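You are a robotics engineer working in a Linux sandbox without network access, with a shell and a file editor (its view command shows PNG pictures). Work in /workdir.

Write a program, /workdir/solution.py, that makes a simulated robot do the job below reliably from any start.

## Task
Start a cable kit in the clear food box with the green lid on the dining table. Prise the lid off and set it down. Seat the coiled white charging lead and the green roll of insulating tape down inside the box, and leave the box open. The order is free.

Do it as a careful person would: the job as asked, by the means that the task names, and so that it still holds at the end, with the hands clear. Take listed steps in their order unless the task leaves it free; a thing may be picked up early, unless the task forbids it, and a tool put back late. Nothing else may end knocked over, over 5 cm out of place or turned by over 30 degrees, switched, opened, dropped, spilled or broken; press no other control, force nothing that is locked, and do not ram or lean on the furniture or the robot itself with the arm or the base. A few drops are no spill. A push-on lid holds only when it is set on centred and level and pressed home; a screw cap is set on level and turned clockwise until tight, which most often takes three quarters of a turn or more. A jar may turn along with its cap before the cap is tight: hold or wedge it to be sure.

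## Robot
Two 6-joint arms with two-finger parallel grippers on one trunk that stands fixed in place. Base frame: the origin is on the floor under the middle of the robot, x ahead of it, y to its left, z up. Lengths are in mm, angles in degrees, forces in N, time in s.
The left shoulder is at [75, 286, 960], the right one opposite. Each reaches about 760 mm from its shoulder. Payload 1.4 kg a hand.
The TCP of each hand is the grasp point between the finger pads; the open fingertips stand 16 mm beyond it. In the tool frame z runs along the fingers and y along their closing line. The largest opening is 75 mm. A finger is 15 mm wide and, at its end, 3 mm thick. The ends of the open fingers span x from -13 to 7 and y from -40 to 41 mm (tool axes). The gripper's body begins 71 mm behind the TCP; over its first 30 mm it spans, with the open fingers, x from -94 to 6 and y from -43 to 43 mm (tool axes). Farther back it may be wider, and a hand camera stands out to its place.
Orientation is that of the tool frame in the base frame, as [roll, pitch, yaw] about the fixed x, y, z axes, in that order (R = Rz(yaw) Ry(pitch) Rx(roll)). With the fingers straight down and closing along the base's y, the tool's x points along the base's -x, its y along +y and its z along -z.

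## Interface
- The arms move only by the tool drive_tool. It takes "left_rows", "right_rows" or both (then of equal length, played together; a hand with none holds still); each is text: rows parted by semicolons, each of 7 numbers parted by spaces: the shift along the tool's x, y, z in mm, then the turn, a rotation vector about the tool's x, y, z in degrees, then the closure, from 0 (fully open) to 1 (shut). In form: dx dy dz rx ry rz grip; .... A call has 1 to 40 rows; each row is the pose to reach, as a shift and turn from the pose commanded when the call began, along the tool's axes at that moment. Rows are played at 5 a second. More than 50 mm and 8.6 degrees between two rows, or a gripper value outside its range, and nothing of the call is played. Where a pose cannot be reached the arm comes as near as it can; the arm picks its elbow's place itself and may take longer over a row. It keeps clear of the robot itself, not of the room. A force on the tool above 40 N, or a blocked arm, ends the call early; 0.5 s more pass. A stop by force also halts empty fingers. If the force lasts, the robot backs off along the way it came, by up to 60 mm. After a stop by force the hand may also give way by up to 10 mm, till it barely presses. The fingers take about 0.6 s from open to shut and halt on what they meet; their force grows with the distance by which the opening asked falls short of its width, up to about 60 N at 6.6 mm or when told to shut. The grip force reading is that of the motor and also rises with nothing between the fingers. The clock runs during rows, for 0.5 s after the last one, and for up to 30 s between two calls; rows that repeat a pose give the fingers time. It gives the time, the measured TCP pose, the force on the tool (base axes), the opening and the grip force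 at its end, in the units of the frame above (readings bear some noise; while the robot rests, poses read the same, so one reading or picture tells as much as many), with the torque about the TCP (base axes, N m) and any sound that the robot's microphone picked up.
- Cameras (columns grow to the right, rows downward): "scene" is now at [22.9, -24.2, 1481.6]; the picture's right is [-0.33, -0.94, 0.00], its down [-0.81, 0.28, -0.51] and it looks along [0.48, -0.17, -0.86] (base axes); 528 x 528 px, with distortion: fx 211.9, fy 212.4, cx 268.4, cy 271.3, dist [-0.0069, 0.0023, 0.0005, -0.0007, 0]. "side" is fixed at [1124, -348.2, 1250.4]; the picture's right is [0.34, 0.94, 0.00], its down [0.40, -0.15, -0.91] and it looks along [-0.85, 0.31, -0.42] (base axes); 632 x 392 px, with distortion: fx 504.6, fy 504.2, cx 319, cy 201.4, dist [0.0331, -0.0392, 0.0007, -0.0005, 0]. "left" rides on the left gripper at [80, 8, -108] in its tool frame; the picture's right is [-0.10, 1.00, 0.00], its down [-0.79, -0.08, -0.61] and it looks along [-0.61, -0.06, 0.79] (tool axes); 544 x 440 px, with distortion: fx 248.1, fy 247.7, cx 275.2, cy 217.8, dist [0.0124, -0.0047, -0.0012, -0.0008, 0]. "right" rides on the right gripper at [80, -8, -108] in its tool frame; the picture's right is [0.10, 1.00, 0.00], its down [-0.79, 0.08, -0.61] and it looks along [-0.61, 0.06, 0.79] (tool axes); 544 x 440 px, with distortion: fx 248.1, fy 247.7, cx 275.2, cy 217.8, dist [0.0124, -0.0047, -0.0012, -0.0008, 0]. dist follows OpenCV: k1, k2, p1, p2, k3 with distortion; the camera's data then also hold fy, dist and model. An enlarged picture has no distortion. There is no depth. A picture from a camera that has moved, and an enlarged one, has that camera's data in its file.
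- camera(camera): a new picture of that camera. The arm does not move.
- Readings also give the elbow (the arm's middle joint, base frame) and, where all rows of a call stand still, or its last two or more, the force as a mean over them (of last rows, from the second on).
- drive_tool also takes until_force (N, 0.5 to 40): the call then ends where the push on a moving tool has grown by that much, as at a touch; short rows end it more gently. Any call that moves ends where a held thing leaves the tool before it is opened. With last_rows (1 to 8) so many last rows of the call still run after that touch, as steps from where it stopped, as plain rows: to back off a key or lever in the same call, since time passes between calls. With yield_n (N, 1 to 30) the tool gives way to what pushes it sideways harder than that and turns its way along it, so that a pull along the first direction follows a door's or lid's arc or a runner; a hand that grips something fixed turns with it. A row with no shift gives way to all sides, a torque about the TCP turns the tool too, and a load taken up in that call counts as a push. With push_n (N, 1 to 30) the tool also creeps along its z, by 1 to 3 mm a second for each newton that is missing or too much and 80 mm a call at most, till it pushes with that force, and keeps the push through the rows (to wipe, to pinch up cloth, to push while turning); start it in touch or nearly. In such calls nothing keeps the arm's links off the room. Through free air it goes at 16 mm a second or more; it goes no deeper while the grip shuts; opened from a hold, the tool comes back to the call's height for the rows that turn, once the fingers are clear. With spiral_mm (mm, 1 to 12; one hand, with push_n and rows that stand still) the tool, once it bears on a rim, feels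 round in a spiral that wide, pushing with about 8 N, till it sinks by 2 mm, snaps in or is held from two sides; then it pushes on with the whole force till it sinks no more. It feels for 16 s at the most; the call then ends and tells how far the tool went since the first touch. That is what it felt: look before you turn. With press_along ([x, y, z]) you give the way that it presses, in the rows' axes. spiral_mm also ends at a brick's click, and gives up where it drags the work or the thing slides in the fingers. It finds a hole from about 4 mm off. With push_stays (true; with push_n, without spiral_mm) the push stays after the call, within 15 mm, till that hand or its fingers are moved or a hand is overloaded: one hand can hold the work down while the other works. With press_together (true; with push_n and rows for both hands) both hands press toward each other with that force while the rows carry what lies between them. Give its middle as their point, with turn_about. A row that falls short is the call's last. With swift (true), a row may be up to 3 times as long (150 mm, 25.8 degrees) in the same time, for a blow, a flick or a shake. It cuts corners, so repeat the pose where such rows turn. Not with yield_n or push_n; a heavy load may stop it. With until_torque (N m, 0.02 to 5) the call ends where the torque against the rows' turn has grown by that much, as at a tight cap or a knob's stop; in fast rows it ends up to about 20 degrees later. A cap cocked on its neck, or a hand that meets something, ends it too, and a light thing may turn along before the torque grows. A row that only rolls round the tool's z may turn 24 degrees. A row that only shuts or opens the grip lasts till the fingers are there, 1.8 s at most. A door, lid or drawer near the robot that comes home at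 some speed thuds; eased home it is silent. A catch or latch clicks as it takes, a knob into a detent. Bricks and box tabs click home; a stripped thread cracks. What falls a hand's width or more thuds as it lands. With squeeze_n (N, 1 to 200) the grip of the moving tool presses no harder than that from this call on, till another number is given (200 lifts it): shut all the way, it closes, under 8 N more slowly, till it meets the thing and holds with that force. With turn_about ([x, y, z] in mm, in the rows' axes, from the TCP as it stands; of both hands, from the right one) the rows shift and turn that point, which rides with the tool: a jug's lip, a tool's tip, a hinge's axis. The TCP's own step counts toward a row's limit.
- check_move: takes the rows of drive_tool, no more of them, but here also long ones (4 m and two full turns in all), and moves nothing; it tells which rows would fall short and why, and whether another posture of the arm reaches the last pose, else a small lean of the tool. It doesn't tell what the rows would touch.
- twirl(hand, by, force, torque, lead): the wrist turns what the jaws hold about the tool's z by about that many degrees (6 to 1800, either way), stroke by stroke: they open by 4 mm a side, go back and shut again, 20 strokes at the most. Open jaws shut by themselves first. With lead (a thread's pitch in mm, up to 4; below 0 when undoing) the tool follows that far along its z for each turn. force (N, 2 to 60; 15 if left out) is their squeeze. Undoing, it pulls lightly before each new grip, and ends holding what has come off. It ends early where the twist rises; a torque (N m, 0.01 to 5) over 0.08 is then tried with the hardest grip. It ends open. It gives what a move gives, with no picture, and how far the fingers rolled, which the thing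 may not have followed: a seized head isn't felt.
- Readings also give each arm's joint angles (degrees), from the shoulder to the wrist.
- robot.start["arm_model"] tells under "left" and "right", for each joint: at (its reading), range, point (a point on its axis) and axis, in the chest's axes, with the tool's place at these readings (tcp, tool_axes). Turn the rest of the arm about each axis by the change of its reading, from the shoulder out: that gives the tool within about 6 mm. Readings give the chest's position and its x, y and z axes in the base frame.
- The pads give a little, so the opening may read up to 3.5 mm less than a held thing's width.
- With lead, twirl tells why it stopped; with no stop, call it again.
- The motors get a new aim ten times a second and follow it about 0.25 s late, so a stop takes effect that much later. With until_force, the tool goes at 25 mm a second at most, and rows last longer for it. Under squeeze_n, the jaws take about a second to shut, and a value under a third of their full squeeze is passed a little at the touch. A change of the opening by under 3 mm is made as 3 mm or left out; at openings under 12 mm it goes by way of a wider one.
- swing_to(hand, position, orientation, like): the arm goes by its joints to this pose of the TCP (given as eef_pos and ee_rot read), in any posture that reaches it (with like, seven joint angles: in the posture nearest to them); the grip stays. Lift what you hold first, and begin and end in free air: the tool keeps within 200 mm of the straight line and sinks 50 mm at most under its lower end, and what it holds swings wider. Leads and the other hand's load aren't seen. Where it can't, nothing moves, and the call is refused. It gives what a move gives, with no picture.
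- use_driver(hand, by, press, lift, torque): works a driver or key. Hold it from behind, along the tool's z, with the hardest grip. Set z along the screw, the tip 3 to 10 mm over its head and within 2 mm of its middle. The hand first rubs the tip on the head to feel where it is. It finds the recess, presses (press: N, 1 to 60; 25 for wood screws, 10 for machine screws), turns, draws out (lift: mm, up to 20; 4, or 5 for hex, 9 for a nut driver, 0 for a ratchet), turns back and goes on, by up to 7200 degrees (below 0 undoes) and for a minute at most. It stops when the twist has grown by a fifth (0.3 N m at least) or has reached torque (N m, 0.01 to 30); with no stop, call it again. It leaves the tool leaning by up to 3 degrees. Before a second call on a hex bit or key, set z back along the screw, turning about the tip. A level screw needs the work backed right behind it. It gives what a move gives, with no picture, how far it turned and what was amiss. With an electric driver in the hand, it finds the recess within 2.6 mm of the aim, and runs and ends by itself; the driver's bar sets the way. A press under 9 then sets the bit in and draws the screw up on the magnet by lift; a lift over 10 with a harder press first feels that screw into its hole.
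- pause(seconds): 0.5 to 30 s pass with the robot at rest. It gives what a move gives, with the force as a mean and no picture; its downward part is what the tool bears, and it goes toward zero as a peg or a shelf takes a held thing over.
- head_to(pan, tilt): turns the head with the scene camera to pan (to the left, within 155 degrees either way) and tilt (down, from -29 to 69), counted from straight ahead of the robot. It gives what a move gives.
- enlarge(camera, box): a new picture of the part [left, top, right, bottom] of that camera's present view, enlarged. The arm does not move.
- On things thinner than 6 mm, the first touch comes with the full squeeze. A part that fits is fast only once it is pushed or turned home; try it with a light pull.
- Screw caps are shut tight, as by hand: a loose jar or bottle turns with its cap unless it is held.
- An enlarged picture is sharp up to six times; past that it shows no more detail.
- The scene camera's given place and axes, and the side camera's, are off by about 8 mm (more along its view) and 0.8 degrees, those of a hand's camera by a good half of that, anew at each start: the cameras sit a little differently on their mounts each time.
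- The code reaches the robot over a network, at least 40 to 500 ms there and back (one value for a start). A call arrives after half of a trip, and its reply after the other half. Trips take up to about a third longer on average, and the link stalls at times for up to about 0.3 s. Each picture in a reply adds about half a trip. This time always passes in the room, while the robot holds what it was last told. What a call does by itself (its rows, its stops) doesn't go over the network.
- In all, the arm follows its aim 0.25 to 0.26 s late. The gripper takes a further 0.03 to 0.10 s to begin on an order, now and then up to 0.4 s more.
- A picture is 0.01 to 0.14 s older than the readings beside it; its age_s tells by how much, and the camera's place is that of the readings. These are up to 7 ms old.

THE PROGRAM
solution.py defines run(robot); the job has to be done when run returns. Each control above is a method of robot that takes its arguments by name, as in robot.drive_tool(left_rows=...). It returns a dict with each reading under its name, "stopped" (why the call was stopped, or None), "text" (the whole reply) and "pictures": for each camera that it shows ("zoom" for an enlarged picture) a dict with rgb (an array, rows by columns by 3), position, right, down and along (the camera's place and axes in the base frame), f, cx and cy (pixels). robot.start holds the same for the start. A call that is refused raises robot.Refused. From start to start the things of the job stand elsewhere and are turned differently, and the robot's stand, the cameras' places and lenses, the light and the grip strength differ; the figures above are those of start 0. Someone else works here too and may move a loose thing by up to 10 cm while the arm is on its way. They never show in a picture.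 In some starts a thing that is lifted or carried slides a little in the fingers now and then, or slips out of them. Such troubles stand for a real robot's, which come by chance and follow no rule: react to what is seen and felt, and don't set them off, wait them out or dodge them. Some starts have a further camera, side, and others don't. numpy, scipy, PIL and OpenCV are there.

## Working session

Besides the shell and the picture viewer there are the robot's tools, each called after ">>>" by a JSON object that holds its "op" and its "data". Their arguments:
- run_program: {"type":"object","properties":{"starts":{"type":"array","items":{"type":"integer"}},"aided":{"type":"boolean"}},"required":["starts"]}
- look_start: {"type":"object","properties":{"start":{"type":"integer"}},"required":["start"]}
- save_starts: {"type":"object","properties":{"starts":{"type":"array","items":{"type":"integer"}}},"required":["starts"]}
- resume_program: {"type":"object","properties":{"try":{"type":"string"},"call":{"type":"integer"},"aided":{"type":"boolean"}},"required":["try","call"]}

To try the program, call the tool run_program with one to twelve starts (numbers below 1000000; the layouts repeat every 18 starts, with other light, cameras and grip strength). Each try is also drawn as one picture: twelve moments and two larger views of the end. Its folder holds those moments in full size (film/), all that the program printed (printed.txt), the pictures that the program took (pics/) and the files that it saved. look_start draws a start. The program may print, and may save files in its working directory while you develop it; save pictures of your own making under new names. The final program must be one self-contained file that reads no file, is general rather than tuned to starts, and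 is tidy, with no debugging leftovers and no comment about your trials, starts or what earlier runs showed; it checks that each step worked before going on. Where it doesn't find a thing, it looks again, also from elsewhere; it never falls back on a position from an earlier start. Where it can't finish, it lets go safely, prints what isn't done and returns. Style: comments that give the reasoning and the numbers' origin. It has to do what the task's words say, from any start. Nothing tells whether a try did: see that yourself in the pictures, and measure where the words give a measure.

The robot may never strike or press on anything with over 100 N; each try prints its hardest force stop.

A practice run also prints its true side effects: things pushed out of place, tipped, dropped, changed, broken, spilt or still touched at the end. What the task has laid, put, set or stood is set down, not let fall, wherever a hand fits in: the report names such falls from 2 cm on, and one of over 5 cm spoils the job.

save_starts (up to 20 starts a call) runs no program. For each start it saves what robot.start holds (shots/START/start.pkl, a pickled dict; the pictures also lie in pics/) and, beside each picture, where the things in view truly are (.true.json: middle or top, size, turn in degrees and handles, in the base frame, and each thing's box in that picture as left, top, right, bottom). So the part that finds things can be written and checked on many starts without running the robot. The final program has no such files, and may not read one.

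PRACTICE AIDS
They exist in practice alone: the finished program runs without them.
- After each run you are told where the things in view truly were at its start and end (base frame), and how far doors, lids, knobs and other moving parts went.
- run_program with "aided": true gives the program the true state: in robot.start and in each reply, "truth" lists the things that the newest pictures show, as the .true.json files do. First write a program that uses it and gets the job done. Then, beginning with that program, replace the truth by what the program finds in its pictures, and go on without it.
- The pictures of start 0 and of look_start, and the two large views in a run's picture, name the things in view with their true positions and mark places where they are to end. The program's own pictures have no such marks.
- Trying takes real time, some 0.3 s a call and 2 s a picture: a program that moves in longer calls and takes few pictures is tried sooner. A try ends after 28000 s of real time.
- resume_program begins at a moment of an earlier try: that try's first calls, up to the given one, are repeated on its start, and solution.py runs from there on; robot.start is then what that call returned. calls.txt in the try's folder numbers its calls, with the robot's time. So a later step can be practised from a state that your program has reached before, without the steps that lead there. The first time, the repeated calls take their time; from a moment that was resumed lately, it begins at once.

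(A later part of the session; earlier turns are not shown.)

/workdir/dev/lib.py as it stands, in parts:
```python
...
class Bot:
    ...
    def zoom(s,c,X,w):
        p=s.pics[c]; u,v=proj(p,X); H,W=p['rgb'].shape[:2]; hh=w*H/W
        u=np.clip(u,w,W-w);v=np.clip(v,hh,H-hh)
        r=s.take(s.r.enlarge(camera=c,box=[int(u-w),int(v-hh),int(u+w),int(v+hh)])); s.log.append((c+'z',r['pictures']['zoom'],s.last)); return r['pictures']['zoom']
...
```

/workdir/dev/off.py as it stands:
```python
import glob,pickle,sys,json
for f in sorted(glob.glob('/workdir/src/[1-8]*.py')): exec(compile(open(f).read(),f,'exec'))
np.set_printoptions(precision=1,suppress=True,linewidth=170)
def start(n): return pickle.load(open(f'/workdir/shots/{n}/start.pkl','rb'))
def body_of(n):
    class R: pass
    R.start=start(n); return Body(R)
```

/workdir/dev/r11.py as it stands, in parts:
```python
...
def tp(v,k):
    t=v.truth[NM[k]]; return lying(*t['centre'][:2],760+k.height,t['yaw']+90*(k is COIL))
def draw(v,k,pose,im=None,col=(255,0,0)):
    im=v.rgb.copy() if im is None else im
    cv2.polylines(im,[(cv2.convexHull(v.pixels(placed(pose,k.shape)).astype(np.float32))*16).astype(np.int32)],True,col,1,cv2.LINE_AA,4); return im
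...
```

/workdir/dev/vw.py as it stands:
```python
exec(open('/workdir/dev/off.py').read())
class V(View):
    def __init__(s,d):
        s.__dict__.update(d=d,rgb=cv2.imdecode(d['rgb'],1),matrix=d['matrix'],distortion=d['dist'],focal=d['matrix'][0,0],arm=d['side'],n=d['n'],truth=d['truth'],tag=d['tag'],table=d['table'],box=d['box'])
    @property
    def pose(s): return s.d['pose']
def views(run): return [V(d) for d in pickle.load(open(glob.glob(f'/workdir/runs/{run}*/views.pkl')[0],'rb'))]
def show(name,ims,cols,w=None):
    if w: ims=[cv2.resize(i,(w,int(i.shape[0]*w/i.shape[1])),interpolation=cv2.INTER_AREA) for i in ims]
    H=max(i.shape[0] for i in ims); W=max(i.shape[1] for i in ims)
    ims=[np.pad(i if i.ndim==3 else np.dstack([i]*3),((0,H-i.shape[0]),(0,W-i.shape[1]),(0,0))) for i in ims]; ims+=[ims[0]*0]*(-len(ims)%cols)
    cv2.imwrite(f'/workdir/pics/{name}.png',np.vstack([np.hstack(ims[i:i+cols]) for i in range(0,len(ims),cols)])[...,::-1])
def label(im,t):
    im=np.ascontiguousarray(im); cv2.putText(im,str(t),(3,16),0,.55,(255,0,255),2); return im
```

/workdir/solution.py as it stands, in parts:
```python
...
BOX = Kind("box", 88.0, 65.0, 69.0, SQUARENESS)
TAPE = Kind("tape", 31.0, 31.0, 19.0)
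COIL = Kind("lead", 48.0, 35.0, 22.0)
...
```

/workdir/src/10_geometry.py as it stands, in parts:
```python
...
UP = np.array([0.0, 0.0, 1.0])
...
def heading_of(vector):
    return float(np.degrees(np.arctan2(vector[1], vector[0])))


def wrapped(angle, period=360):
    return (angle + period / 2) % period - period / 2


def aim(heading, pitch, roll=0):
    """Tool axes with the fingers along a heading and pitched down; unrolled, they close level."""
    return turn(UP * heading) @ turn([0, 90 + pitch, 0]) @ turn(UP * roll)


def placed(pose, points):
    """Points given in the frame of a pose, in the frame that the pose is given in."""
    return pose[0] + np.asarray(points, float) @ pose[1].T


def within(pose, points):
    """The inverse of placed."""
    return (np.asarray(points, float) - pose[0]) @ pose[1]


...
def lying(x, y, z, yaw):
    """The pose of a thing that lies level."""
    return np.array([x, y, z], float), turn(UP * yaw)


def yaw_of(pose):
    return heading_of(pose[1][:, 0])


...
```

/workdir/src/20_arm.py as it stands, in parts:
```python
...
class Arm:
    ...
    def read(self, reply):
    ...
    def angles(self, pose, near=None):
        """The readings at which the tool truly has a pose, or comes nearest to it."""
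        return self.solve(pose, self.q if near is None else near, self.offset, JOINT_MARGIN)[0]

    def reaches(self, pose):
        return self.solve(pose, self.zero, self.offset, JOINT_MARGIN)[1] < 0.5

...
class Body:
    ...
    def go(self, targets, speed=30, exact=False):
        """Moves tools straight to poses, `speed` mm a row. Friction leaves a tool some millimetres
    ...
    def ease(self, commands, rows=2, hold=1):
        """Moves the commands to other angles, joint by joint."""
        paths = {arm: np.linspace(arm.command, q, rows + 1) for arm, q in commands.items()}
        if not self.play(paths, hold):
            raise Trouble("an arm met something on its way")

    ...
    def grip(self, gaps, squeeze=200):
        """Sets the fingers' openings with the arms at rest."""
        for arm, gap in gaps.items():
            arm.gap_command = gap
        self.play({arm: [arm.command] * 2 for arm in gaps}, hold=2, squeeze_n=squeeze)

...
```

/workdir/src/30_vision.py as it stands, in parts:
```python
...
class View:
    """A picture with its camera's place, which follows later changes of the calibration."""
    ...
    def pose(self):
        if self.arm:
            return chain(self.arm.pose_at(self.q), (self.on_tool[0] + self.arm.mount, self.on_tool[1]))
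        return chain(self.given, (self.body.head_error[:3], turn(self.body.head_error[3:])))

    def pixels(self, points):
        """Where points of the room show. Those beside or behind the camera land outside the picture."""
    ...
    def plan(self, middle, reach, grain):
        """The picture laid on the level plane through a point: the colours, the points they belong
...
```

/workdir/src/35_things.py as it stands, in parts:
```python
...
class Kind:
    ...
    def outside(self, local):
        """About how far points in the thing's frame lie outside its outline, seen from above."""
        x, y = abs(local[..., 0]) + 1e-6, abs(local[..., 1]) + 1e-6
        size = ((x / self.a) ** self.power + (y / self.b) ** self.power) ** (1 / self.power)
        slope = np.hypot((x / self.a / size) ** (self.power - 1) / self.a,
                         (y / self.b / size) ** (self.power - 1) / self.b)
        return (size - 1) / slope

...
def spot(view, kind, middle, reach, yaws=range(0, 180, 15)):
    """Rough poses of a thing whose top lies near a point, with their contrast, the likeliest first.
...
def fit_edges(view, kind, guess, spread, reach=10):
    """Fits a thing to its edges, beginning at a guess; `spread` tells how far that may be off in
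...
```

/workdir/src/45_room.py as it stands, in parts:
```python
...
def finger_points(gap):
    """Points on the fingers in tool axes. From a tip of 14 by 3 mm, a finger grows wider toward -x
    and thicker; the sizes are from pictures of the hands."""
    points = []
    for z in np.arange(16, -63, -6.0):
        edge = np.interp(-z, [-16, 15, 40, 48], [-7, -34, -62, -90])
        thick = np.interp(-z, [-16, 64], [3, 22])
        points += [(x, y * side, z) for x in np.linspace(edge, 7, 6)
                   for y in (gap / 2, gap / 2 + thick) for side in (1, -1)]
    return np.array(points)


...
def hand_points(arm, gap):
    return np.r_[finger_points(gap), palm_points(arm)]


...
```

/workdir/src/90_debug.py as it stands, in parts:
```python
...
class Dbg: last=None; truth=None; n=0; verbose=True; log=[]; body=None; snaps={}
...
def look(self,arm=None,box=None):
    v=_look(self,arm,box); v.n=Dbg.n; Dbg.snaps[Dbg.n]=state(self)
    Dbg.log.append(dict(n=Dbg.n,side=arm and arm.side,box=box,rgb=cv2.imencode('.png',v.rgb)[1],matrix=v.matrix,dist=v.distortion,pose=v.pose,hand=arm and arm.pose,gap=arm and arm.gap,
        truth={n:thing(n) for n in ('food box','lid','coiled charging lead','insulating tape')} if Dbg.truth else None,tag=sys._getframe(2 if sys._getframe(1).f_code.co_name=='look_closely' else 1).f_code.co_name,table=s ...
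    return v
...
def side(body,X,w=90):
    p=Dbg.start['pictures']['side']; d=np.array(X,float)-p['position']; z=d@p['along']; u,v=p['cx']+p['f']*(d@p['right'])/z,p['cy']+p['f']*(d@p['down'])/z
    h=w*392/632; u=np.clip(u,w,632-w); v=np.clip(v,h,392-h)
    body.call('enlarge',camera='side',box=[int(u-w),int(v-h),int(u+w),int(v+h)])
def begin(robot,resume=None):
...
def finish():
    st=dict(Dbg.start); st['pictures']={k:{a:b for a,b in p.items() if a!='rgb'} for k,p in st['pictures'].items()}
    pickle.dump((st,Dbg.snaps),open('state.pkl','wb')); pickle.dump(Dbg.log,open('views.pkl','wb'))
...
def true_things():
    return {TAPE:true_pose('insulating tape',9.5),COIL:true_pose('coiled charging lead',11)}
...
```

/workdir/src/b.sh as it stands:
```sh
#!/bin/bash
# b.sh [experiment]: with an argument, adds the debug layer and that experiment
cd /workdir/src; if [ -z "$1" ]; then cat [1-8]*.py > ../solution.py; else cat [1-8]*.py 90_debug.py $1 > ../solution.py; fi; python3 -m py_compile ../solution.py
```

View /workdir/pics/t.png

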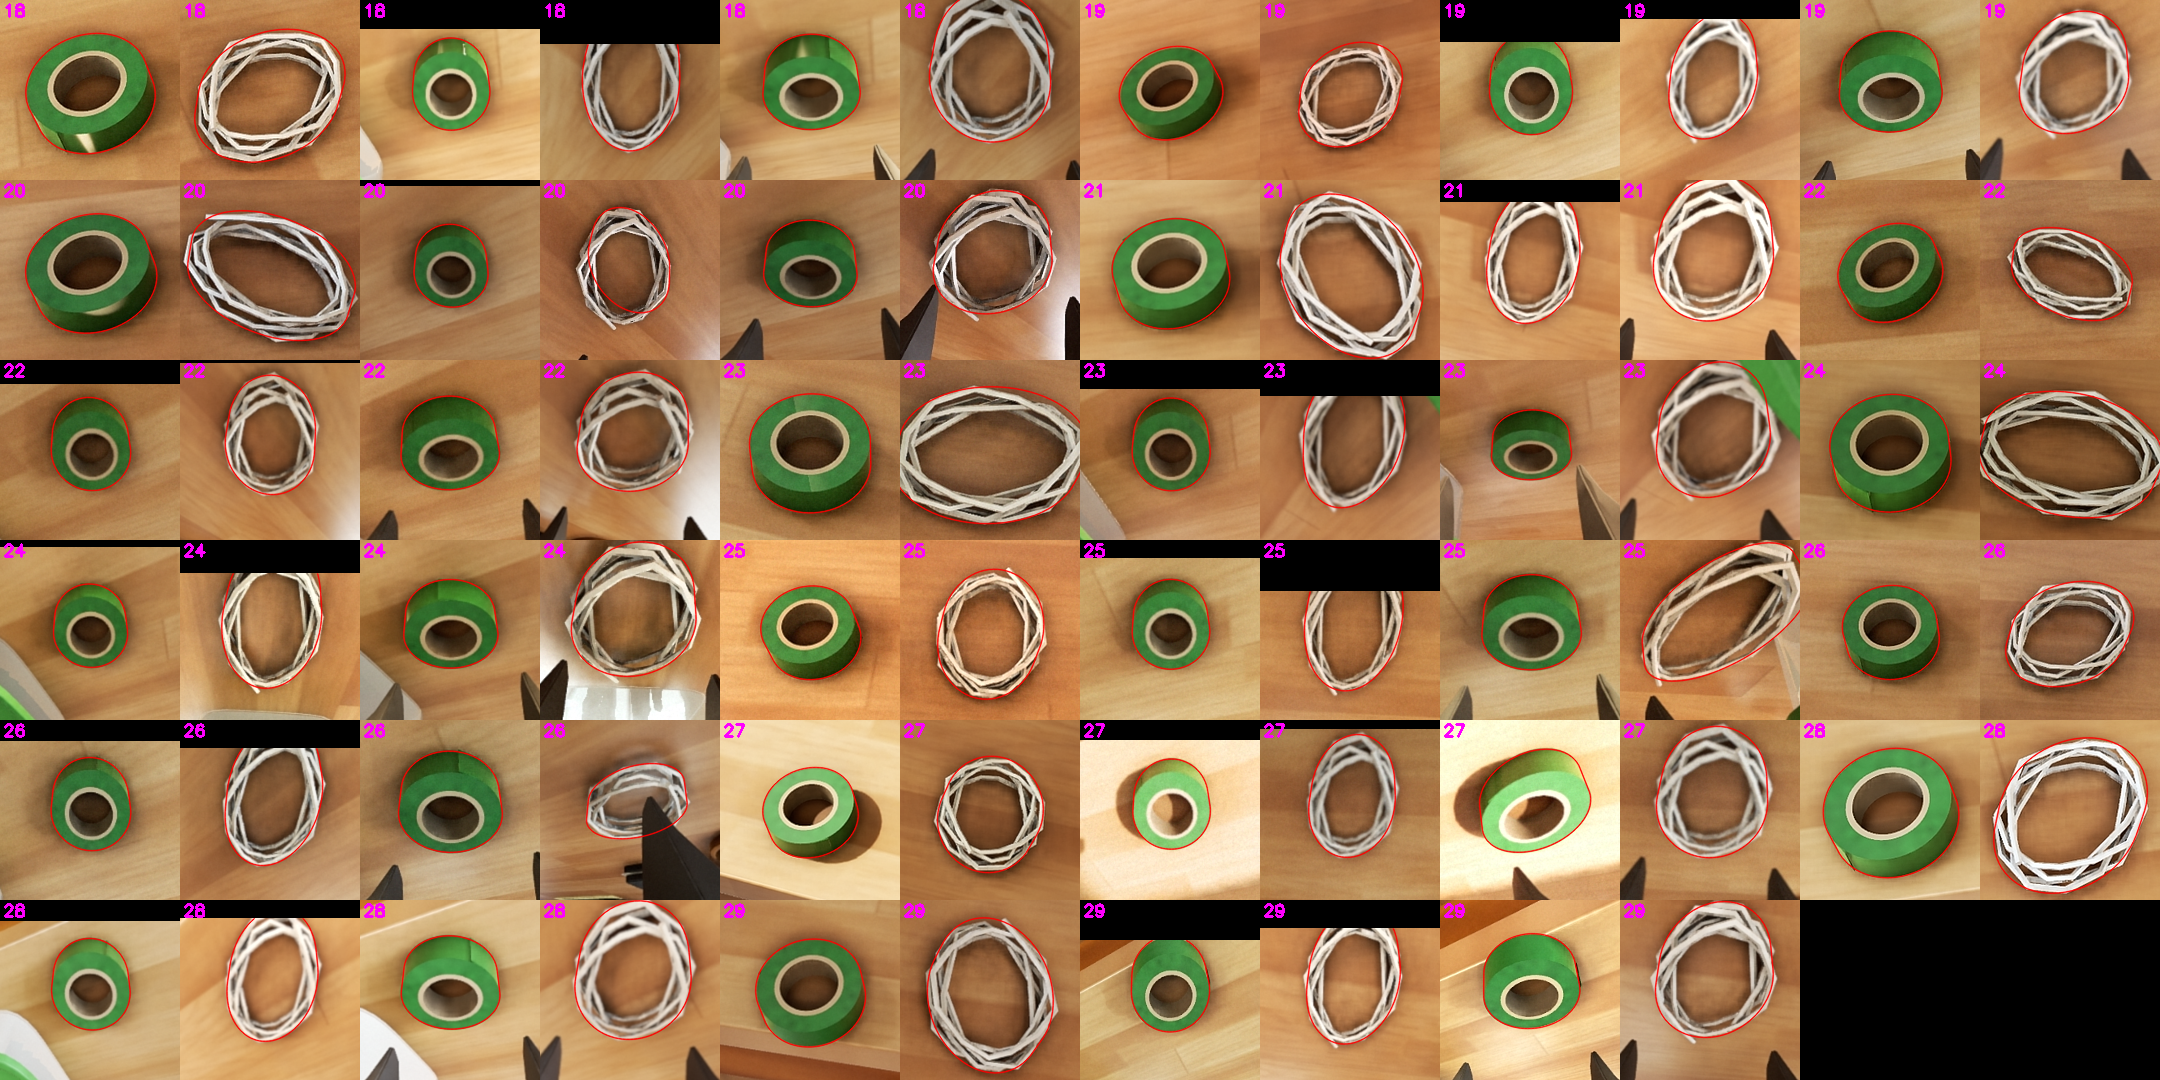

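```bash
cd /workdir/src; cat > x14.py <<'E'
def run(robot):
    body=begin(robot,('044_start0',94)); Dbg.verbose=False
    try:
        shift=np.array([8.4,5,-.2])
        for A,K,turned in ((body.right,COIL,0),(body.right,COIL,8),(body.right,COIL,-8),(body.right,COIL,16),(body.right,COIL,-16),(body.left,TAPE,0)):
            c=true_things()[K]; c=lying(*(c[0]+shift),yaw_of(c)-6 if K is COIL else -20)
            def P(up):
                R=aim(wrapped(yaw_of(c)+turned,180),65); return (c[0]+UP*up-R@[0,0,16],R)
            A.gap_command=75
            for up in (60,10,8):
                body.go({A:P(up)},20,exact=True); v=body.look(A)
                if up==60: c0=spot(v,K,c[0],110)[0][1]; c=lying(*c0[0],yaw_of(c0) if K is COIL else -20)
                f,sh=fit_edges(v,K,c,[6,6,3,1,1,8]); c=lying(*f[0],yaw_of(f))
                print(f' up{up} share {sh:.2f} c',c[0],'tool',within(A.pose,c[0]),f'yaw {wrapped(yaw_of(c)-yaw_of(true_things()[K]),180):.1f}')
            body.go({A:P(6)},5,exact=True); d=A.command-A.angles(P(6))
            body.ease({A:A.angles(P(5-K.height-6))},5); body.look(A)
            h=placed(A.pose,[0,0,16])[2]-body.table; print(K.name,turned,'tip height %.1f'%h,within(A.pose,c[0]))
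            if h<14:
                body.grip({A:0},20); print('GAP',A.gap,Dbg.last[A.side+'_grasp_force']); body.look(A)
                body.go({A:P(20)},10); body.look(A); print('GAP',A.gap); body.go({A:P(5-K.height)},6,exact=True); body.grip({A:75})
            body.go({A:P(50)},12)
    except Trouble as e: print('TROUBLE',e)
    finally: finish()
E
./b.sh x14.py
```

```text
(no output)
```

>>> {"op": "resume_program", "data": {"try": "044_start0", "call": 94, "aided": true}}

```text
start 0: the program ran to its end; ended at 298 s after 142 calls; force stops 0; side effects: none; picture: runs/050_start0/film.png
truly, at the start (base frame, mm): food box middle [530.0, -50.0, 795.0], turned 0.0 degrees; coiled charging lead middle [524.0, -319.0, 771.0], turned -144.0 degrees; insulating tape middle [530.0, 107.0, 769.0], turned -125.0 degrees; lid middle [530.0, -50.0, 828.0], turned 0.0 degrees
truly, at the end (base frame, mm): food box middle [530.0, -53.0, 795.0], turned -4.0 degrees; coiled charging lead middle [509.0, -322.0, 771.0], turned -138.0 degrees; food box top [530.0, -53.0, 764.0], turned -4.0 degrees; insulating tape middle [462.0, 176.0, 769.0], turned -120.0 degrees; lid middle [661.0, 230.0, 765.0], turned 31.0 degrees; salt mill middle [853.0, -144.0, 810.0], turned -90.0 degrees; salt mill top middle [853.0, -144.0, 881.0], turned to 0.0 degrees (shut 0.0, open 360.0); mayonnaise bottle middle [902.0, 53.0, 847.0], turned -40.0 degrees; lid middle [902.0, 53.0, 921.0], turned -40.0 degrees; chilli sauce bottle middle [902.0, -32.0, 829.0], turned -30.0 degrees; condiment caddy middle [928.0, 55.0, 867.0], turned -87.0 degrees; lid middle [902.0, -32.0, 886.0], turned -30.0 degrees; wallet flap middle [922.0, -255.0, 780.0], turned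 to -0.0 degrees (shut 0.0, open 175.0); wallet middle [922.0, -255.0, 766.0], turned -86.0 degrees; relish bottle middle [946.0, 131.0, 842.0], turned -60.0 degrees; mill tray middle [898.0, -138.0, 767.0], turned -82.0 degrees
truly, parts that move: salt mill top turns from 0 (shut) to 360 (open) degrees: 0 at the start, 0 to 0 on the way, 0 at the end; wallet flap turns from 0 (shut) to 175 (open) degrees: -0 at the start, -0 to -0 on the way, -0 at the end
ool [ 2.6 -0.5 25.5] yaw 0.4
 up8 share 0.90 c [ 519.9 -322.6  782.8] tool [ 2.5  1.3 23.5] yaw 0.2
lead -8 tip height 6.8 [-6.3 -2.9  1. ]
[157] r [ 518.  -316.2  778.1] F[1 0 1] g66   coil [518, -322, 771] y-141 t0
GAP 66.4 18.1
[159] r [ 511.9 -316.7  807.7] F[-2  0 -3] g66   coil [511, -322, 800] y-141 t2
[160] camera coil [512, -322, 801] y-141 t1
GAP 66.4
[161] r [ 518.5 -316.   785.7] F[1 0 1] g66   coil [518, -322, 779] y-141 t0
[162] r [ 516.4 -316.3  778.6] F[2 1 0] g66   coil [516, -322, 771] y-141 t0
[165] r [ 513.6 -316.8  840.6] F[ 7  1 -2] g75   coil [514, -323, 771] y-140 t0
 up60 share 0.85 c [ 518.3 -324.6  782.3] tool [24.  -7.7 70.1] yaw -6.7
 up10 share 0.94 c [ 519.  -324.   781.7] tool [ 3.6  1.6 24.6] yaw -7.9
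 up8 share 0.92 c [ 519.  -323.   781.5] tool [ 4.4  0.9 24.6] yaw -8.1
lead 16 tip height 5.5 [-5.2 -2.2  0.5]
[182] r [ 516.2 -318.7  778.2] F[0 0 2] g66   coil [515, -322, 771] y-140 t0
GAP 66.4 17.1
[184] r [ 509.4 -318.7  806.3] F[ 0  0 -3] g66   coil [508, -322, 798] y-140 t1
[185] camera coil [508, -322, 799] y-140 t1
GAP 66.4
[186] r [ 516.  -318.1  784. ] F[-1  0  1] g66   coil [515, -322, 777] y-140 t0
[187] r [ 513.3 -318.3  778.2] F[-2  1  1] g66   coil [512, -322, 771] y-140 t0
[189] r [ 511.2 -318.2  838. ] F[ 0  0 -2] g75   coil [511, -323, 771] y-140 t0
 up60 share 0.76 c [ 514.2 -322.1  782.7] tool [22.1 -6.4 70.8] yaw -0.7
 up10 share 0.87 c [ 515.3 -322.9  783.3] tool [ 0.9  3.6 23.1] yaw 3.7
 up8 share 0.90 c [ 515.6 -323.6  783.2] tool [ 2.2 -0.9 24.2] yaw 1.5
lead -16 tip height 6.4 [-7.1 -3.3  0.6]
[205] r [ 514.7 -316.6  778.8] F[-3  0  1] g64   coil [514, -321, 771] y-139 t0
GAP 64.5 17.5
[207] r [ 508.3 -316.9  808.4] F[-2  0 -4] g64   coil [506, -321, 800] y-139 t2
GAP 64.5
[209] r [ 515.2 -317.1  785.4] F[1 1 2] g64   coil [514, -321, 778] y-139 t0
[210] r [ 510.9 -317.3  779.3] F[-4  0  0] g64   coil [510, -322, 771] y-139 t1
[212] r [ 511.7 -317.3  779.3] F[ 0 -1  0] g75   coil [510, -322, 771] y-139 t0
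[213] r [ 508.5 -317.5  839.6] F[ 1 -1 -2] g75   coil [509, -322, 771] y-138 t0
 up60 share 1.00 c [537.1 112.2 778.8] tool [24.8  0.8 68.9] yaw -75.0
[218] l [532.4 112.7 810.4] F[-3  2  2] g74   tape [492, 146, 770] y-121 t0
[219] l [529.4 115.  801.7] F[-4  2  1] g74   tape [462, 176, 769] y-120 t0
 up10 share 0.29 c [528.2 121.3 783.3] tool [10.7  4.7 14.6] yaw -80.0
 up8 share 0.31 c [524.6 123.6 782.4] tool [ 6.1 -0.1 23. ] yaw -79.9
tape 0 tip height 9.4 [-4.4  0.2  3.5]
GAP 0.0 0.0
GAP 0.0
```

```bash
cd /workdir; cut -c1-150 runs/050*/printed.txt | grep -v '^\[' 
```

```text
box [530, -53, 795] y-4 t0 | lid [661, 230, 765] y31 t0 | coil [524, -319, 771] y-144 t0 | tape [530, 107, 769] y-125 t0
 up60 share 0.86 c [ 527.3 -318.6  782.7] tool [24.3 -7.9 70.8] yaw -2.4
 up10 share 0.91 c [ 528.1 -320.5  782.8] tool [ 0.9  1.3 24.5] yaw -3.5
 up8 share 0.92 c [ 528.  -320.1  782.7] tool [ 4.1 -0.8 23.2] yaw -2.7
lead 0 tip height 7.0 [-5.5 -2.   0.9]
GAP 67.1 17.6
GAP 67.1
 up60 share 0.82 c [ 524.1 -320.2  782.5] tool [24.6 -5.6 70.1] yaw -3.8
 up10 share 0.85 c [ 524.4 -322.7  782.3] tool [ 3.1 -1.5 27.1] yaw -5.4
 up8 share 0.87 c [ 524.5 -322.8  782.2] tool [ 3.4 -0.9 24.4] yaw -5.6
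lead 8 tip height 5.3 [-6.1 -2.5 -0.1]
GAP 67.1 17.8
GAP 67.1
 up60 share 0.83 c [ 519.  -320.8  782.8] tool [23.3 -5.5 70. ] yaw -0.5
 up10 share 0.94 c [ 519.6 -322.4  782.9] tool [ 2.6 -0.5 25.5] yaw 0.4
 up8 share 0.90 c [ 519.9 -322.6  782.8] tool [ 2.5  1.3 23.5] yaw 0.2
lead -8 tip height 6.8 [-6.3 -2.9  1. ]
GAP 66.4 18.1
GAP 66.4
 up60 share 0.85 c [ 518.3 -324.6  782.3] tool [24.  -7.7 70.1] yaw -6.7
 up10 share 0.94 c [ 519.  -324.   781.7] tool [ 3.6  1.6 24.6] yaw -7.9
 up8 share 0.92 c [ 519.  -323.   781.5] tool [ 4.4  0.9 24.6] yaw -8.1
lead 16 tip height 5.5 [-5.2 -2.2  0.5]
GAP 66.4 17.1
GAP 66.4
 up60 share 0.76 c [ 514.2 -322.1  782.7] tool [22.1 -6.4 70.8] yaw -0.7
 up10 share 0.87 c [ 515.3 -322.9  783.3] tool [ 0.9  3.6 23.1] yaw 3.7
 up8 share 0.90 c [ 515.6 -323.6  783.2] tool [ 2.2 -0.9 24.2] yaw 1.5
lead -16 tip height 6.4 [-7.1 -3.3  0.6]
GAP 64.5 17.5
GAP 64.5
 up60 share 1.00 c [537.1 112.2 778.8] tool [24.8  0.8 68.9] yaw -75.0
 up10 share 0.29 c [528.2 121.3 783.3] tool [10.7  4.7 14.6] yaw -80.0
 up8 share 0.31 c [524.6 123.6 782.4] tool [ 6.1 -0.1 23. ] yaw -79.9
tape 0 tip height 9.4 [-4.4  0.2  3.5]
GAP 0.0 0.0
GAP 0.0
```

```bash
cd /workdir/dev; cat > r12.py <<'E'
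exec(open('/workdir/dev/off.py').read())
import time
b=body_of(0)
def grip_pose(kind,place,heading,pitch,up=0):
    R=aim(heading,pitch); return place+UP*(up+6-kind.height)-R@[0,0,16],R
def wall_room(local):
    out=BOX.outside(local); depth=-local[...,2]
    return np.maximum(np.where(out>-1,out,-out-2-0.09*depth),-depth).min(-1)
def seats(arm,kind,box,pitches):
    grid=np.array([(x,y,kind.height-65) for x in range(-48,49,4) for y in range(-20,21,4)],float); res=[]
    hand=hand_points(arm,75)
    for h,p in itertools.product(range(-105,106,15),pitches):
        pts=np.r_[placed(grip_pose(kind,np.zeros(3),h,p),hand),placed(lying(0,0,0,h),kind.shape[::3])]@box[1]
        pts=pts[pts[:,2]+kind.height-65<14]
        room=wall_room(grid[:,None]+pts)
        for g,r in zip(grid,room):
            if r>3: res.append((r,g,h,p,pts[pts[:,2]<8]+g))
    return res
for bx,by in ((480,0),(530,0),(580,-50),(620,0)):
  box=lying(bx,by,829,0)
  for arm,kind in ((b.right,COIL),(b.left,TAPE)):
    t=time.time(); S=seats(arm,kind,box,(45,52,60,68,76))
    for end in (-1,1):
        o=[]
        for pitch in (45,52,60,68,76):
            c=sorted([s for s in S if s[3]==pitch and s[1][0]*end>=(32 if kind is COIL else 40)],key=lambda s:-s[0]); bad=set()
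            for s in c:
                if s[2] in bad: continue
                if arm.reaches(grip_pose(kind,placed(box,s[1]),s[2],s[3])): o.append(f'p{pitch}: {s[0]:.0f} h{s[2]} {s[1][:2]}'); break
                bad.add(s[2])
        print(bx,by,kind.name,end,' | '.join(o))
E
python3 r12.py
```

```text
480 0 lead -1 
480 0 lead 1 
480 0 tape -1 p76: 4 h0 [-40.   0.]
480 0 tape 1 p45: 3 h0 [40.  0.] | p52: 4 h0 [44.  0.] | p60: 5 h0 [40.  0.] | p68: 5 h0 [40.  0.]
530 0 lead -1 
530 0 lead 1 
530 0 tape -1 p76: 4 h0 [-40.   0.]
530 0 tape 1 p45: 3 h0 [40.  0.] | p52: 4 h0 [44.  0.] | p60: 5 h0 [40.  0.]
580 -50 lead -1 
580 -50 lead 1 
580 -50 tape -1 
580 -50 tape 1 p45: 3 h0 [40.  0.]
620 0 lead -1 
620 0 lead 1 
620 0 tape -1 
620 0 tape 1 
```

```bash
cd /workdir/src; grep -n "^\[2[12]" ../runs/050*/printed.txt | tail -3 | cut -c1-100; tail -32 ../runs/050*/calls.txt | cut -c1-60 | head -3; cat > x15.py <<'E'
def run(robot):
    body=begin(robot,('050_start0',222)); Dbg.verbose=False
    try:
        shift=np.array([8.4,5,-.2]); A=body.left; K=TAPE
        body.shift(A,UP*70); body.look()
        c=true_things()[K]; c=lying(*(c[0]+shift),-20)
        def P(up):
            R=aim(-20,65); return (c[0]+UP*up-R@[0,24,16],R)
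        A.gap_command=30
        for up in (60,10):
            body.go({A:P(up)},20,exact=True); v=body.look(A)
            f,sh=fit_edges(v,K,c,[6,6,3,1,1,8]); c=lying(*f[0],0); print(sh,c[0])
        body.go({A:P(6)},5,exact=True); body.ease({A:A.angles(P(5-K.height-6))},5); body.look(A)
        print('tip height',placed(A.pose,[0,0,16])[2]-body.table)
        body.grip({A:0},20); print('GAP',A.gap); body.go({A:P(30)},10); body.look(A); print('GAP',A.gap); body.go({A:P(5-K.height)},6,exact=True); body.grip({A:30}); body.go({A:P(50)},12)
        A=body.right; A.gap_command=75; sh=[]
        p=Dbg.start['pictures']['side']; X=np.array([600,-230,900.]); h=heading_of(X-p['position'])-180
        for R in (aim(h,70),aim(h+90,70),aim(h+45,70)):
            body.go({A:(X,R)},40); side(body,A.pose[0]-A.pose[1][:,2]*30,70); sh.append(A.pose)
        pickle.dump(sh,open('hand.pkl','wb'))
    except Trouble as e: print('TROUBLE',e)
    finally: finish()
E
./b.sh x15.py
```

```text
61:[213] r [ 508.5 -317.5  839.6] F[ 1 -1 -2] g75   coil [509, -322, 771] y-138 t0
63:[218] l [532.4 112.7 810.4] F[-3  2  2] g74   tape [492, 146, 770] y-121 t0
64:[219] l [529.4 115.  801.7] F[-4  2  1] g74   tape [462, 176, 769] y-120 t0
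205 252.9 s drive_tool
206 253.1 s camera
207 254.9 s drive_tool
```

>>> {"op": "resume_program", "data": {"try": "050_start0", "call": 222, "aided": true}}

```text
start 0: the program ran to its end; ended at 311 s after 26 calls; force stops 0; side effects: none; picture: runs/051_start0/film.png
truly, at the start (base frame, mm): food box middle [530.0, -50.0, 795.0], turned 0.0 degrees; coiled charging lead middle [524.0, -319.0, 771.0], turned -144.0 degrees; insulating tape middle [530.0, 107.0, 769.0], turned -125.0 degrees; lid middle [530.0, -50.0, 828.0], turned 0.0 degrees
truly, at the end (base frame, mm): food box middle [530.0, -53.0, 795.0], turned -4.0 degrees; coiled charging lead middle [509.0, -322.0, 771.0], turned -138.0 degrees; food box top [530.0, -53.0, 764.0], turned -4.0 degrees; insulating tape middle [460.0, 175.0, 769.0], turned -127.0 degrees; lid middle [661.0, 230.0, 765.0], turned 31.0 degrees; salt mill top middle [853.0, -144.0, 881.0], turned to 0.0 degrees (shut 0.0, open 360.0); salt mill middle [853.0, -144.0, 810.0], turned -90.0 degrees; mill tray middle [898.0, -138.0, 767.0], turned -82.0 degrees; wallet flap middle [922.0, -255.0, 780.0], turned to -0.0 degrees (shut 0.0, open 175.0); wallet middle [922.0, -255.0, 766.0], turned -86.0 degrees; pepper mill top middle [942.0, -132.0, 881.0], turned to 0.0 degrees (shut 0.0, open 360.0); lid middle [902.0, -32.0, 886.0], turned -30.0 degrees; pepper mill middle [942.0, -132.0, 810.0], turned -90.0 degrees; chilli sauce bottle middle [902.0, -32.0, 829.0], turned -30.0 degrees; lid middle [902.0, 53.0, 921.0], turned -40.0 degrees; mayonnaise bottle middle [902.0, 53.0, 847.0], turned -40.0 degrees
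truly, parts that move: salt mill top turns from 0 (shut) to 360 (open) degrees: 0 at the start, 0 to 0 on the way, 0 at the end; wallet flap turns from 0 (shut) to 175 (open) degrees: -0 at the start, -0 to -0 on the way, -0 at the end; pepper mill top turns from 0 (shut) to 360 (open) degrees: 0 at the start, 0 to 0 on the way, 0 at the end
box [530, -53, 795] y-4 t0 | lid [661, 230, 765] y31 t0 | coil [509, -322, 771] y-138 t0 | tape [462, 176, 769] y-120 t0
1.0 [467.9 181.8 778.4]
0.9666666666666667 [467.8 181.5 778.3]
[234] l [456.4 160.7 778.4] F[0 1 3] g30   tape [463, 175, 769] y-120 t0
tip height 4.163229128888247
[236] l [457.1 160.3 778.1] F[-1  0  2] g16   tape [467, 174, 770] y-126 t0
GAP 15.7
[237] l [448.3 163.3 813.2] F[ 0  0 -4] g16   tape [457, 178, 804] y-126 t2
GAP 15.7
[239] l [455.9 160.6 783.4] F[0 0 1] g16   tape [465, 175, 775] y-126 t1
[240] l [452.9 161.5 778.6] F[ 1 -1  2] g16   tape [462, 175, 770] y-126 t0
[241] l [452.8 161.5 778.5] F[-1  0  1] g30   tape [462, 175, 769] y-126 t0
[242] l [450.6 161.4 834.7] F[-1 -1 -3] g30   tape [460, 175, 769] y-127 t0
```

```bash
cd /workdir/dev; cat > r10.py <<'E'
exec(open('/workdir/dev/vw.py').read())
zs=sorted(glob.glob('/workdir/runs/051*/pics/*zoom.json'))[-3:]; ims=[];ims2=[]
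b=body_of(0); sh=pickle.load(open(glob.glob('/workdir/runs/051*/hand.pkl')[0],'rb'))
for f,pose in zip(zs,sh):
    z=json.load(open(f)); im=(255*(cv2.imread(f[:-4]+'png')[...,::-1]/255)**.5).astype(np.uint8).copy(); z['rgb']=im
    v=View(b,z,None); im2=im.copy()
    for u,w in v.pixels(placed((pose[0]-[8.4,5,0],pose[1]),hand_points(b.right,75))): cv2.circle(im2,(int(u),int(w)),1,(255,0,0),-1)
    ims.append(im); ims2.append(im2)
show('t',ims+ims2,3)
E
python3 r10.py
```

```text
(no output)
```

View /workdir/pics/t.png

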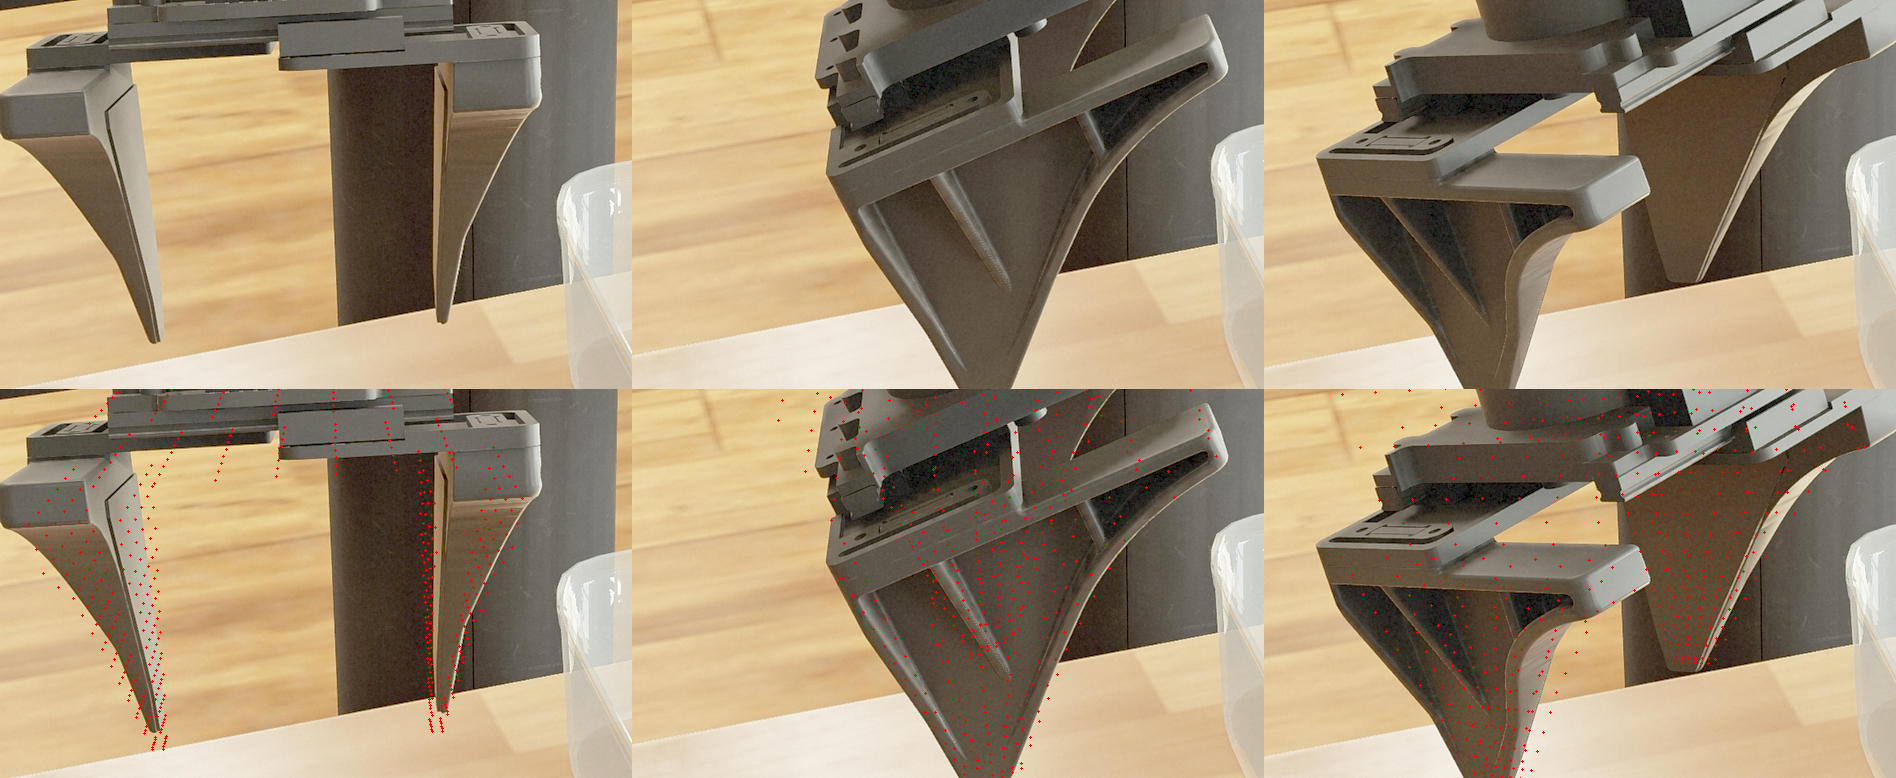

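```bash
cd /workdir/src; sed -i 's/thick = np.interp(-z, \[-16, 64\], \[3, 22\])/thick = np.interp(-z, [-16, 14, 64], [3, 7, 22])/' 45_room.py; cd ../dev; cat > r12.py <<'E'
exec(open('/workdir/dev/off.py').read())
import time
b=body_of(0)
def grip_pose(kind,place,heading,pitch,up=0):
    R=aim(heading,pitch); return place+UP*(up+6-kind.height)-R@[0,0,16],R
def wall_room(local):
    out=BOX.outside(local); depth=-local[...,2]
    return np.maximum(np.where(out>-1,out,-out-2-0.09*depth),-depth).min(-1)
arm=b.right; kind=COIL; hand=hand_points(arm,73)
tg=np.array([(x,y,-46) for x in range(-50,51,2) for y in range(-28,29,2)],float); tw=wall_room(tg[:,None]+TAPE.shape[::2])
for h in (0,15,30,45,60,75,90):
  for p in (52,60,68,76):
    o=[]
    for end in (-1,1):
        grid=np.array([(x*end,y,kind.height-65) for x in range(0,49,2) for y in range(-20,21,2)],float)
        pts=np.r_[placed(grip_pose(kind,np.zeros(3),h,p),hand),placed(lying(0,0,0,h),kind.shape[::3])]; pts=pts[pts[:,2]+kind.height-65<14]
        room=wall_room(grid[:,None]+pts)
        tr=np.array([np.minimum(tw,COIL.outside(within(lying(*g,h),tg))-31).max() for g in grid])
        s=np.minimum(room,tr); i=s.argmax(); g=grid[i]
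        o.append(f'{s[i]:.1f} {g[:2]} '+''.join(str(int(arm.reaches(grip_pose(kind,g+[bx,by,829],h,p)))) for bx,by in ((480,-50),(480,50),(530,-50),(530,50),(580,-50)))+f' mid{room.max():.0f}')
    print(h,p,' | '.join(o))
E
python3 r12.py
```

```text
0 52 0.0 [-28.   0.] 11111 mid4 | 2.6 [30. -2.] 11111 mid5
0 60 1.1 [-28.   0.] 11111 mid5 | 2.9 [30. -4.] 11101 mid6
0 68 2.6 [-30.  -2.] 11111 mid7 | 3.1 [30. -4.] 11100 mid7
0 76 3.1 [-30.  -6.] 11101 mid9 | 3.1 [30. -4.] 10000 mid9
15 52 0.0 [-22.  12.] 11111 mid3 | 2.5 [28. 10.] 11111 mid3
15 60 1.3 [-22.   8.] 11111 mid5 | 3.1 [30.  8.] 11111 mid5
15 68 4.1 [-30.   6.] 11111 mid5 | 3.1 [30.  2.] 11100 mid5
15 76 3.3 [-30.   2.] 11101 mid5 | 3.3 [30. -2.] 10000 mid5
30 52 0.9 [-8. 16.] 11111 mid2 | 1.9 [34. 16.] 11111 mid2
30 60 2.2 [-18.  10.] 11111 mid3 | 2.7 [28. 10.] 11111 mid3
30 68 3.9 [-26.   4.] 11111 mid4 | 4.2 [32.  4.] 11100 mid4
30 76 2.8 [-26.  -2.] 11100 mid3 | 2.6 [24. -2.] 10000 mid3
45 52 0.0 [-4. 16.] 11111 mid0 | 0.3 [38. 10.] 11111 mid0
45 60 2.5 [-14.  12.] 11111 mid4 | 4.2 [30. 12.] 11111 mid4
45 68 3.4 [-22.   4.] 11111 mid5 | 5.0 [28.  4.] 11100 mid5
45 76 3.9 [-26.  -4.] 11100 mid4 | 3.2 [20. -6.] 10100 mid4
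60 52 0.3 [-8. 10.] 11111 mid0 | 0.7 [20. 10.] 11111 mid1
60 60 2.4 [-14.  10.] 11111 mid5 | 5.0 [28.  8.] 11111 mid5
60 68 3.8 [-18.   8.] 11111 mid8 | 5.1 [26. -2.] 11100 mid8
60 76 3.9 [-24.  -4.] 11100 mid8 | 3.8 [18. -8.] 10100 mid8
75 52 1.7 [-14.   8.] 11111 mid3 | 1.5 [20.  8.] 11111 mid3
75 60 3.1 [-16.   8.] 11111 mid7 | 5.1 [26.  6.] 11100 mid7
75 68 3.9 [-20.   6.] 11111 mid11 | 5.4 [26. -4.] 11100 mid11
75 76 5.1 [-22.   4.] 11100 mid9 | 5.1 [22. -6.] 10000 mid9
90 52 2.9 [-20.   6.] 11111 mid7 | 2.9 [20.  6.] 11100 mid7
90 60 4.5 [-24.   4.] 11111 mid10 | 4.5 [24.  4.] 11100 mid10
90 68 5.1 [-26.   0.] 11111 mid10 | 5.1 [26.  0.] 10100 mid10
90 76 5.7 [-26.  -4.] 11100 mid10 | 5.7 [26. -4.] 10000 mid10
```

```bash
cd /workdir/dev; cat > r13.py <<'E'
exec(open('/workdir/dev/r11.py').read().split("if __name__")[0])
def wood(view):
    colours,points,shown=view.plan(np.array([560,0,760.]),500,5.0)
    r,g,b=np.moveaxis(colours.astype(float),2,0)
    usual=np.median(r[shown&(abs(points-[560,0,760]).max(2)<200)])
    m=shown&(r>0.55*usual)&(g>0.5*r)&(g<1.03*r)&((b<0.85*r)|(r>240))
    return colours,m
ims=[]
for s in range(18,30):
    v=views(f'048_start{s}')[0]; c,m=wood(v); c=c.copy(); c[~m]=c[~m]//3+np.array([0,0,150],np.uint8); ims.append(cv2.resize(np.ascontiguousarray(c.transpose(1,0,2)[::-1,::-1]),(330,330)))
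for v in views('049'):
    t=tp(v,BOX); t=t[0]+[8.4,5,0],t[1]; f=spot(v,BOX,t[0]+[20,-20,0],110)
    if not f: print(v.n,'none'); continue
    p,sh=fit_edges(v,BOX,f[0][1],[8,8,3,1,1,8]); print(v.n,v.arm,[round(c,3) for c,_ in f],f[0][1][0]-t[0],p[0]-t[0],round(yaw_of(p),1),round(sh,2))
    ims.append(cv2.resize(draw(v,BOX,p),(330,330)))
show('t',ims,6)
E
python3 r13.py
```

```text
95 None [np.float32(0.076), np.float32(0.041)] [1.2 5.2 0. ] [0.2 2.1 0.8] -3.6 0.81
96 None [np.float32(0.128), np.float32(0.049), np.float32(0.017)] [1.2 1.2 0. ] [-1.9  1.2  0.6] -3.1 1.0
98 right [np.float32(0.085), np.float32(0.084), np.float32(0.039), np.float32(0.034)] [21.2 33.2  0. ] [18.3 31.8  4.1] 93.3 0.27
100 right [np.float32(0.062), np.float32(0.027), np.float32(0.027), np.float32(0.016)] [ 5.2 13.2  0. ] [4.1 8.4 0.7] 165.6 0.45
102 right [np.float32(0.064), np.float32(0.039), np.float32(0.02), np.float32(0.018)] [-22.8  21.2   0. ] [-16.3  15.4   4.6] 14.5 0.32
104 None [np.float32(0.069), np.float32(0.039), np.float32(0.02), np.float32(0.018)] [1.2 1.2 0. ] [0.4 2.  0.8] -3.3 0.71
105 None [np.float32(0.07), np.float32(0.054), np.float32(0.026), np.float32(0.021)] [-2.8  1.2  0. ] [-0.3  1.1 -0.2] -3.1 0.87
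109 right [np.float32(0.152), np.float32(0.032), np.float32(0.031), np.float32(0.03)] [1.2 9.2 0. ] [-0.   1.3  1.7] -3.4 0.92
111 right [np.float32(0.129), np.float32(0.033), np.float32(0.031), np.float32(0.02)] [1.2 5.2 0. ] [0.1 1.  1.8] -3.4 0.94
```

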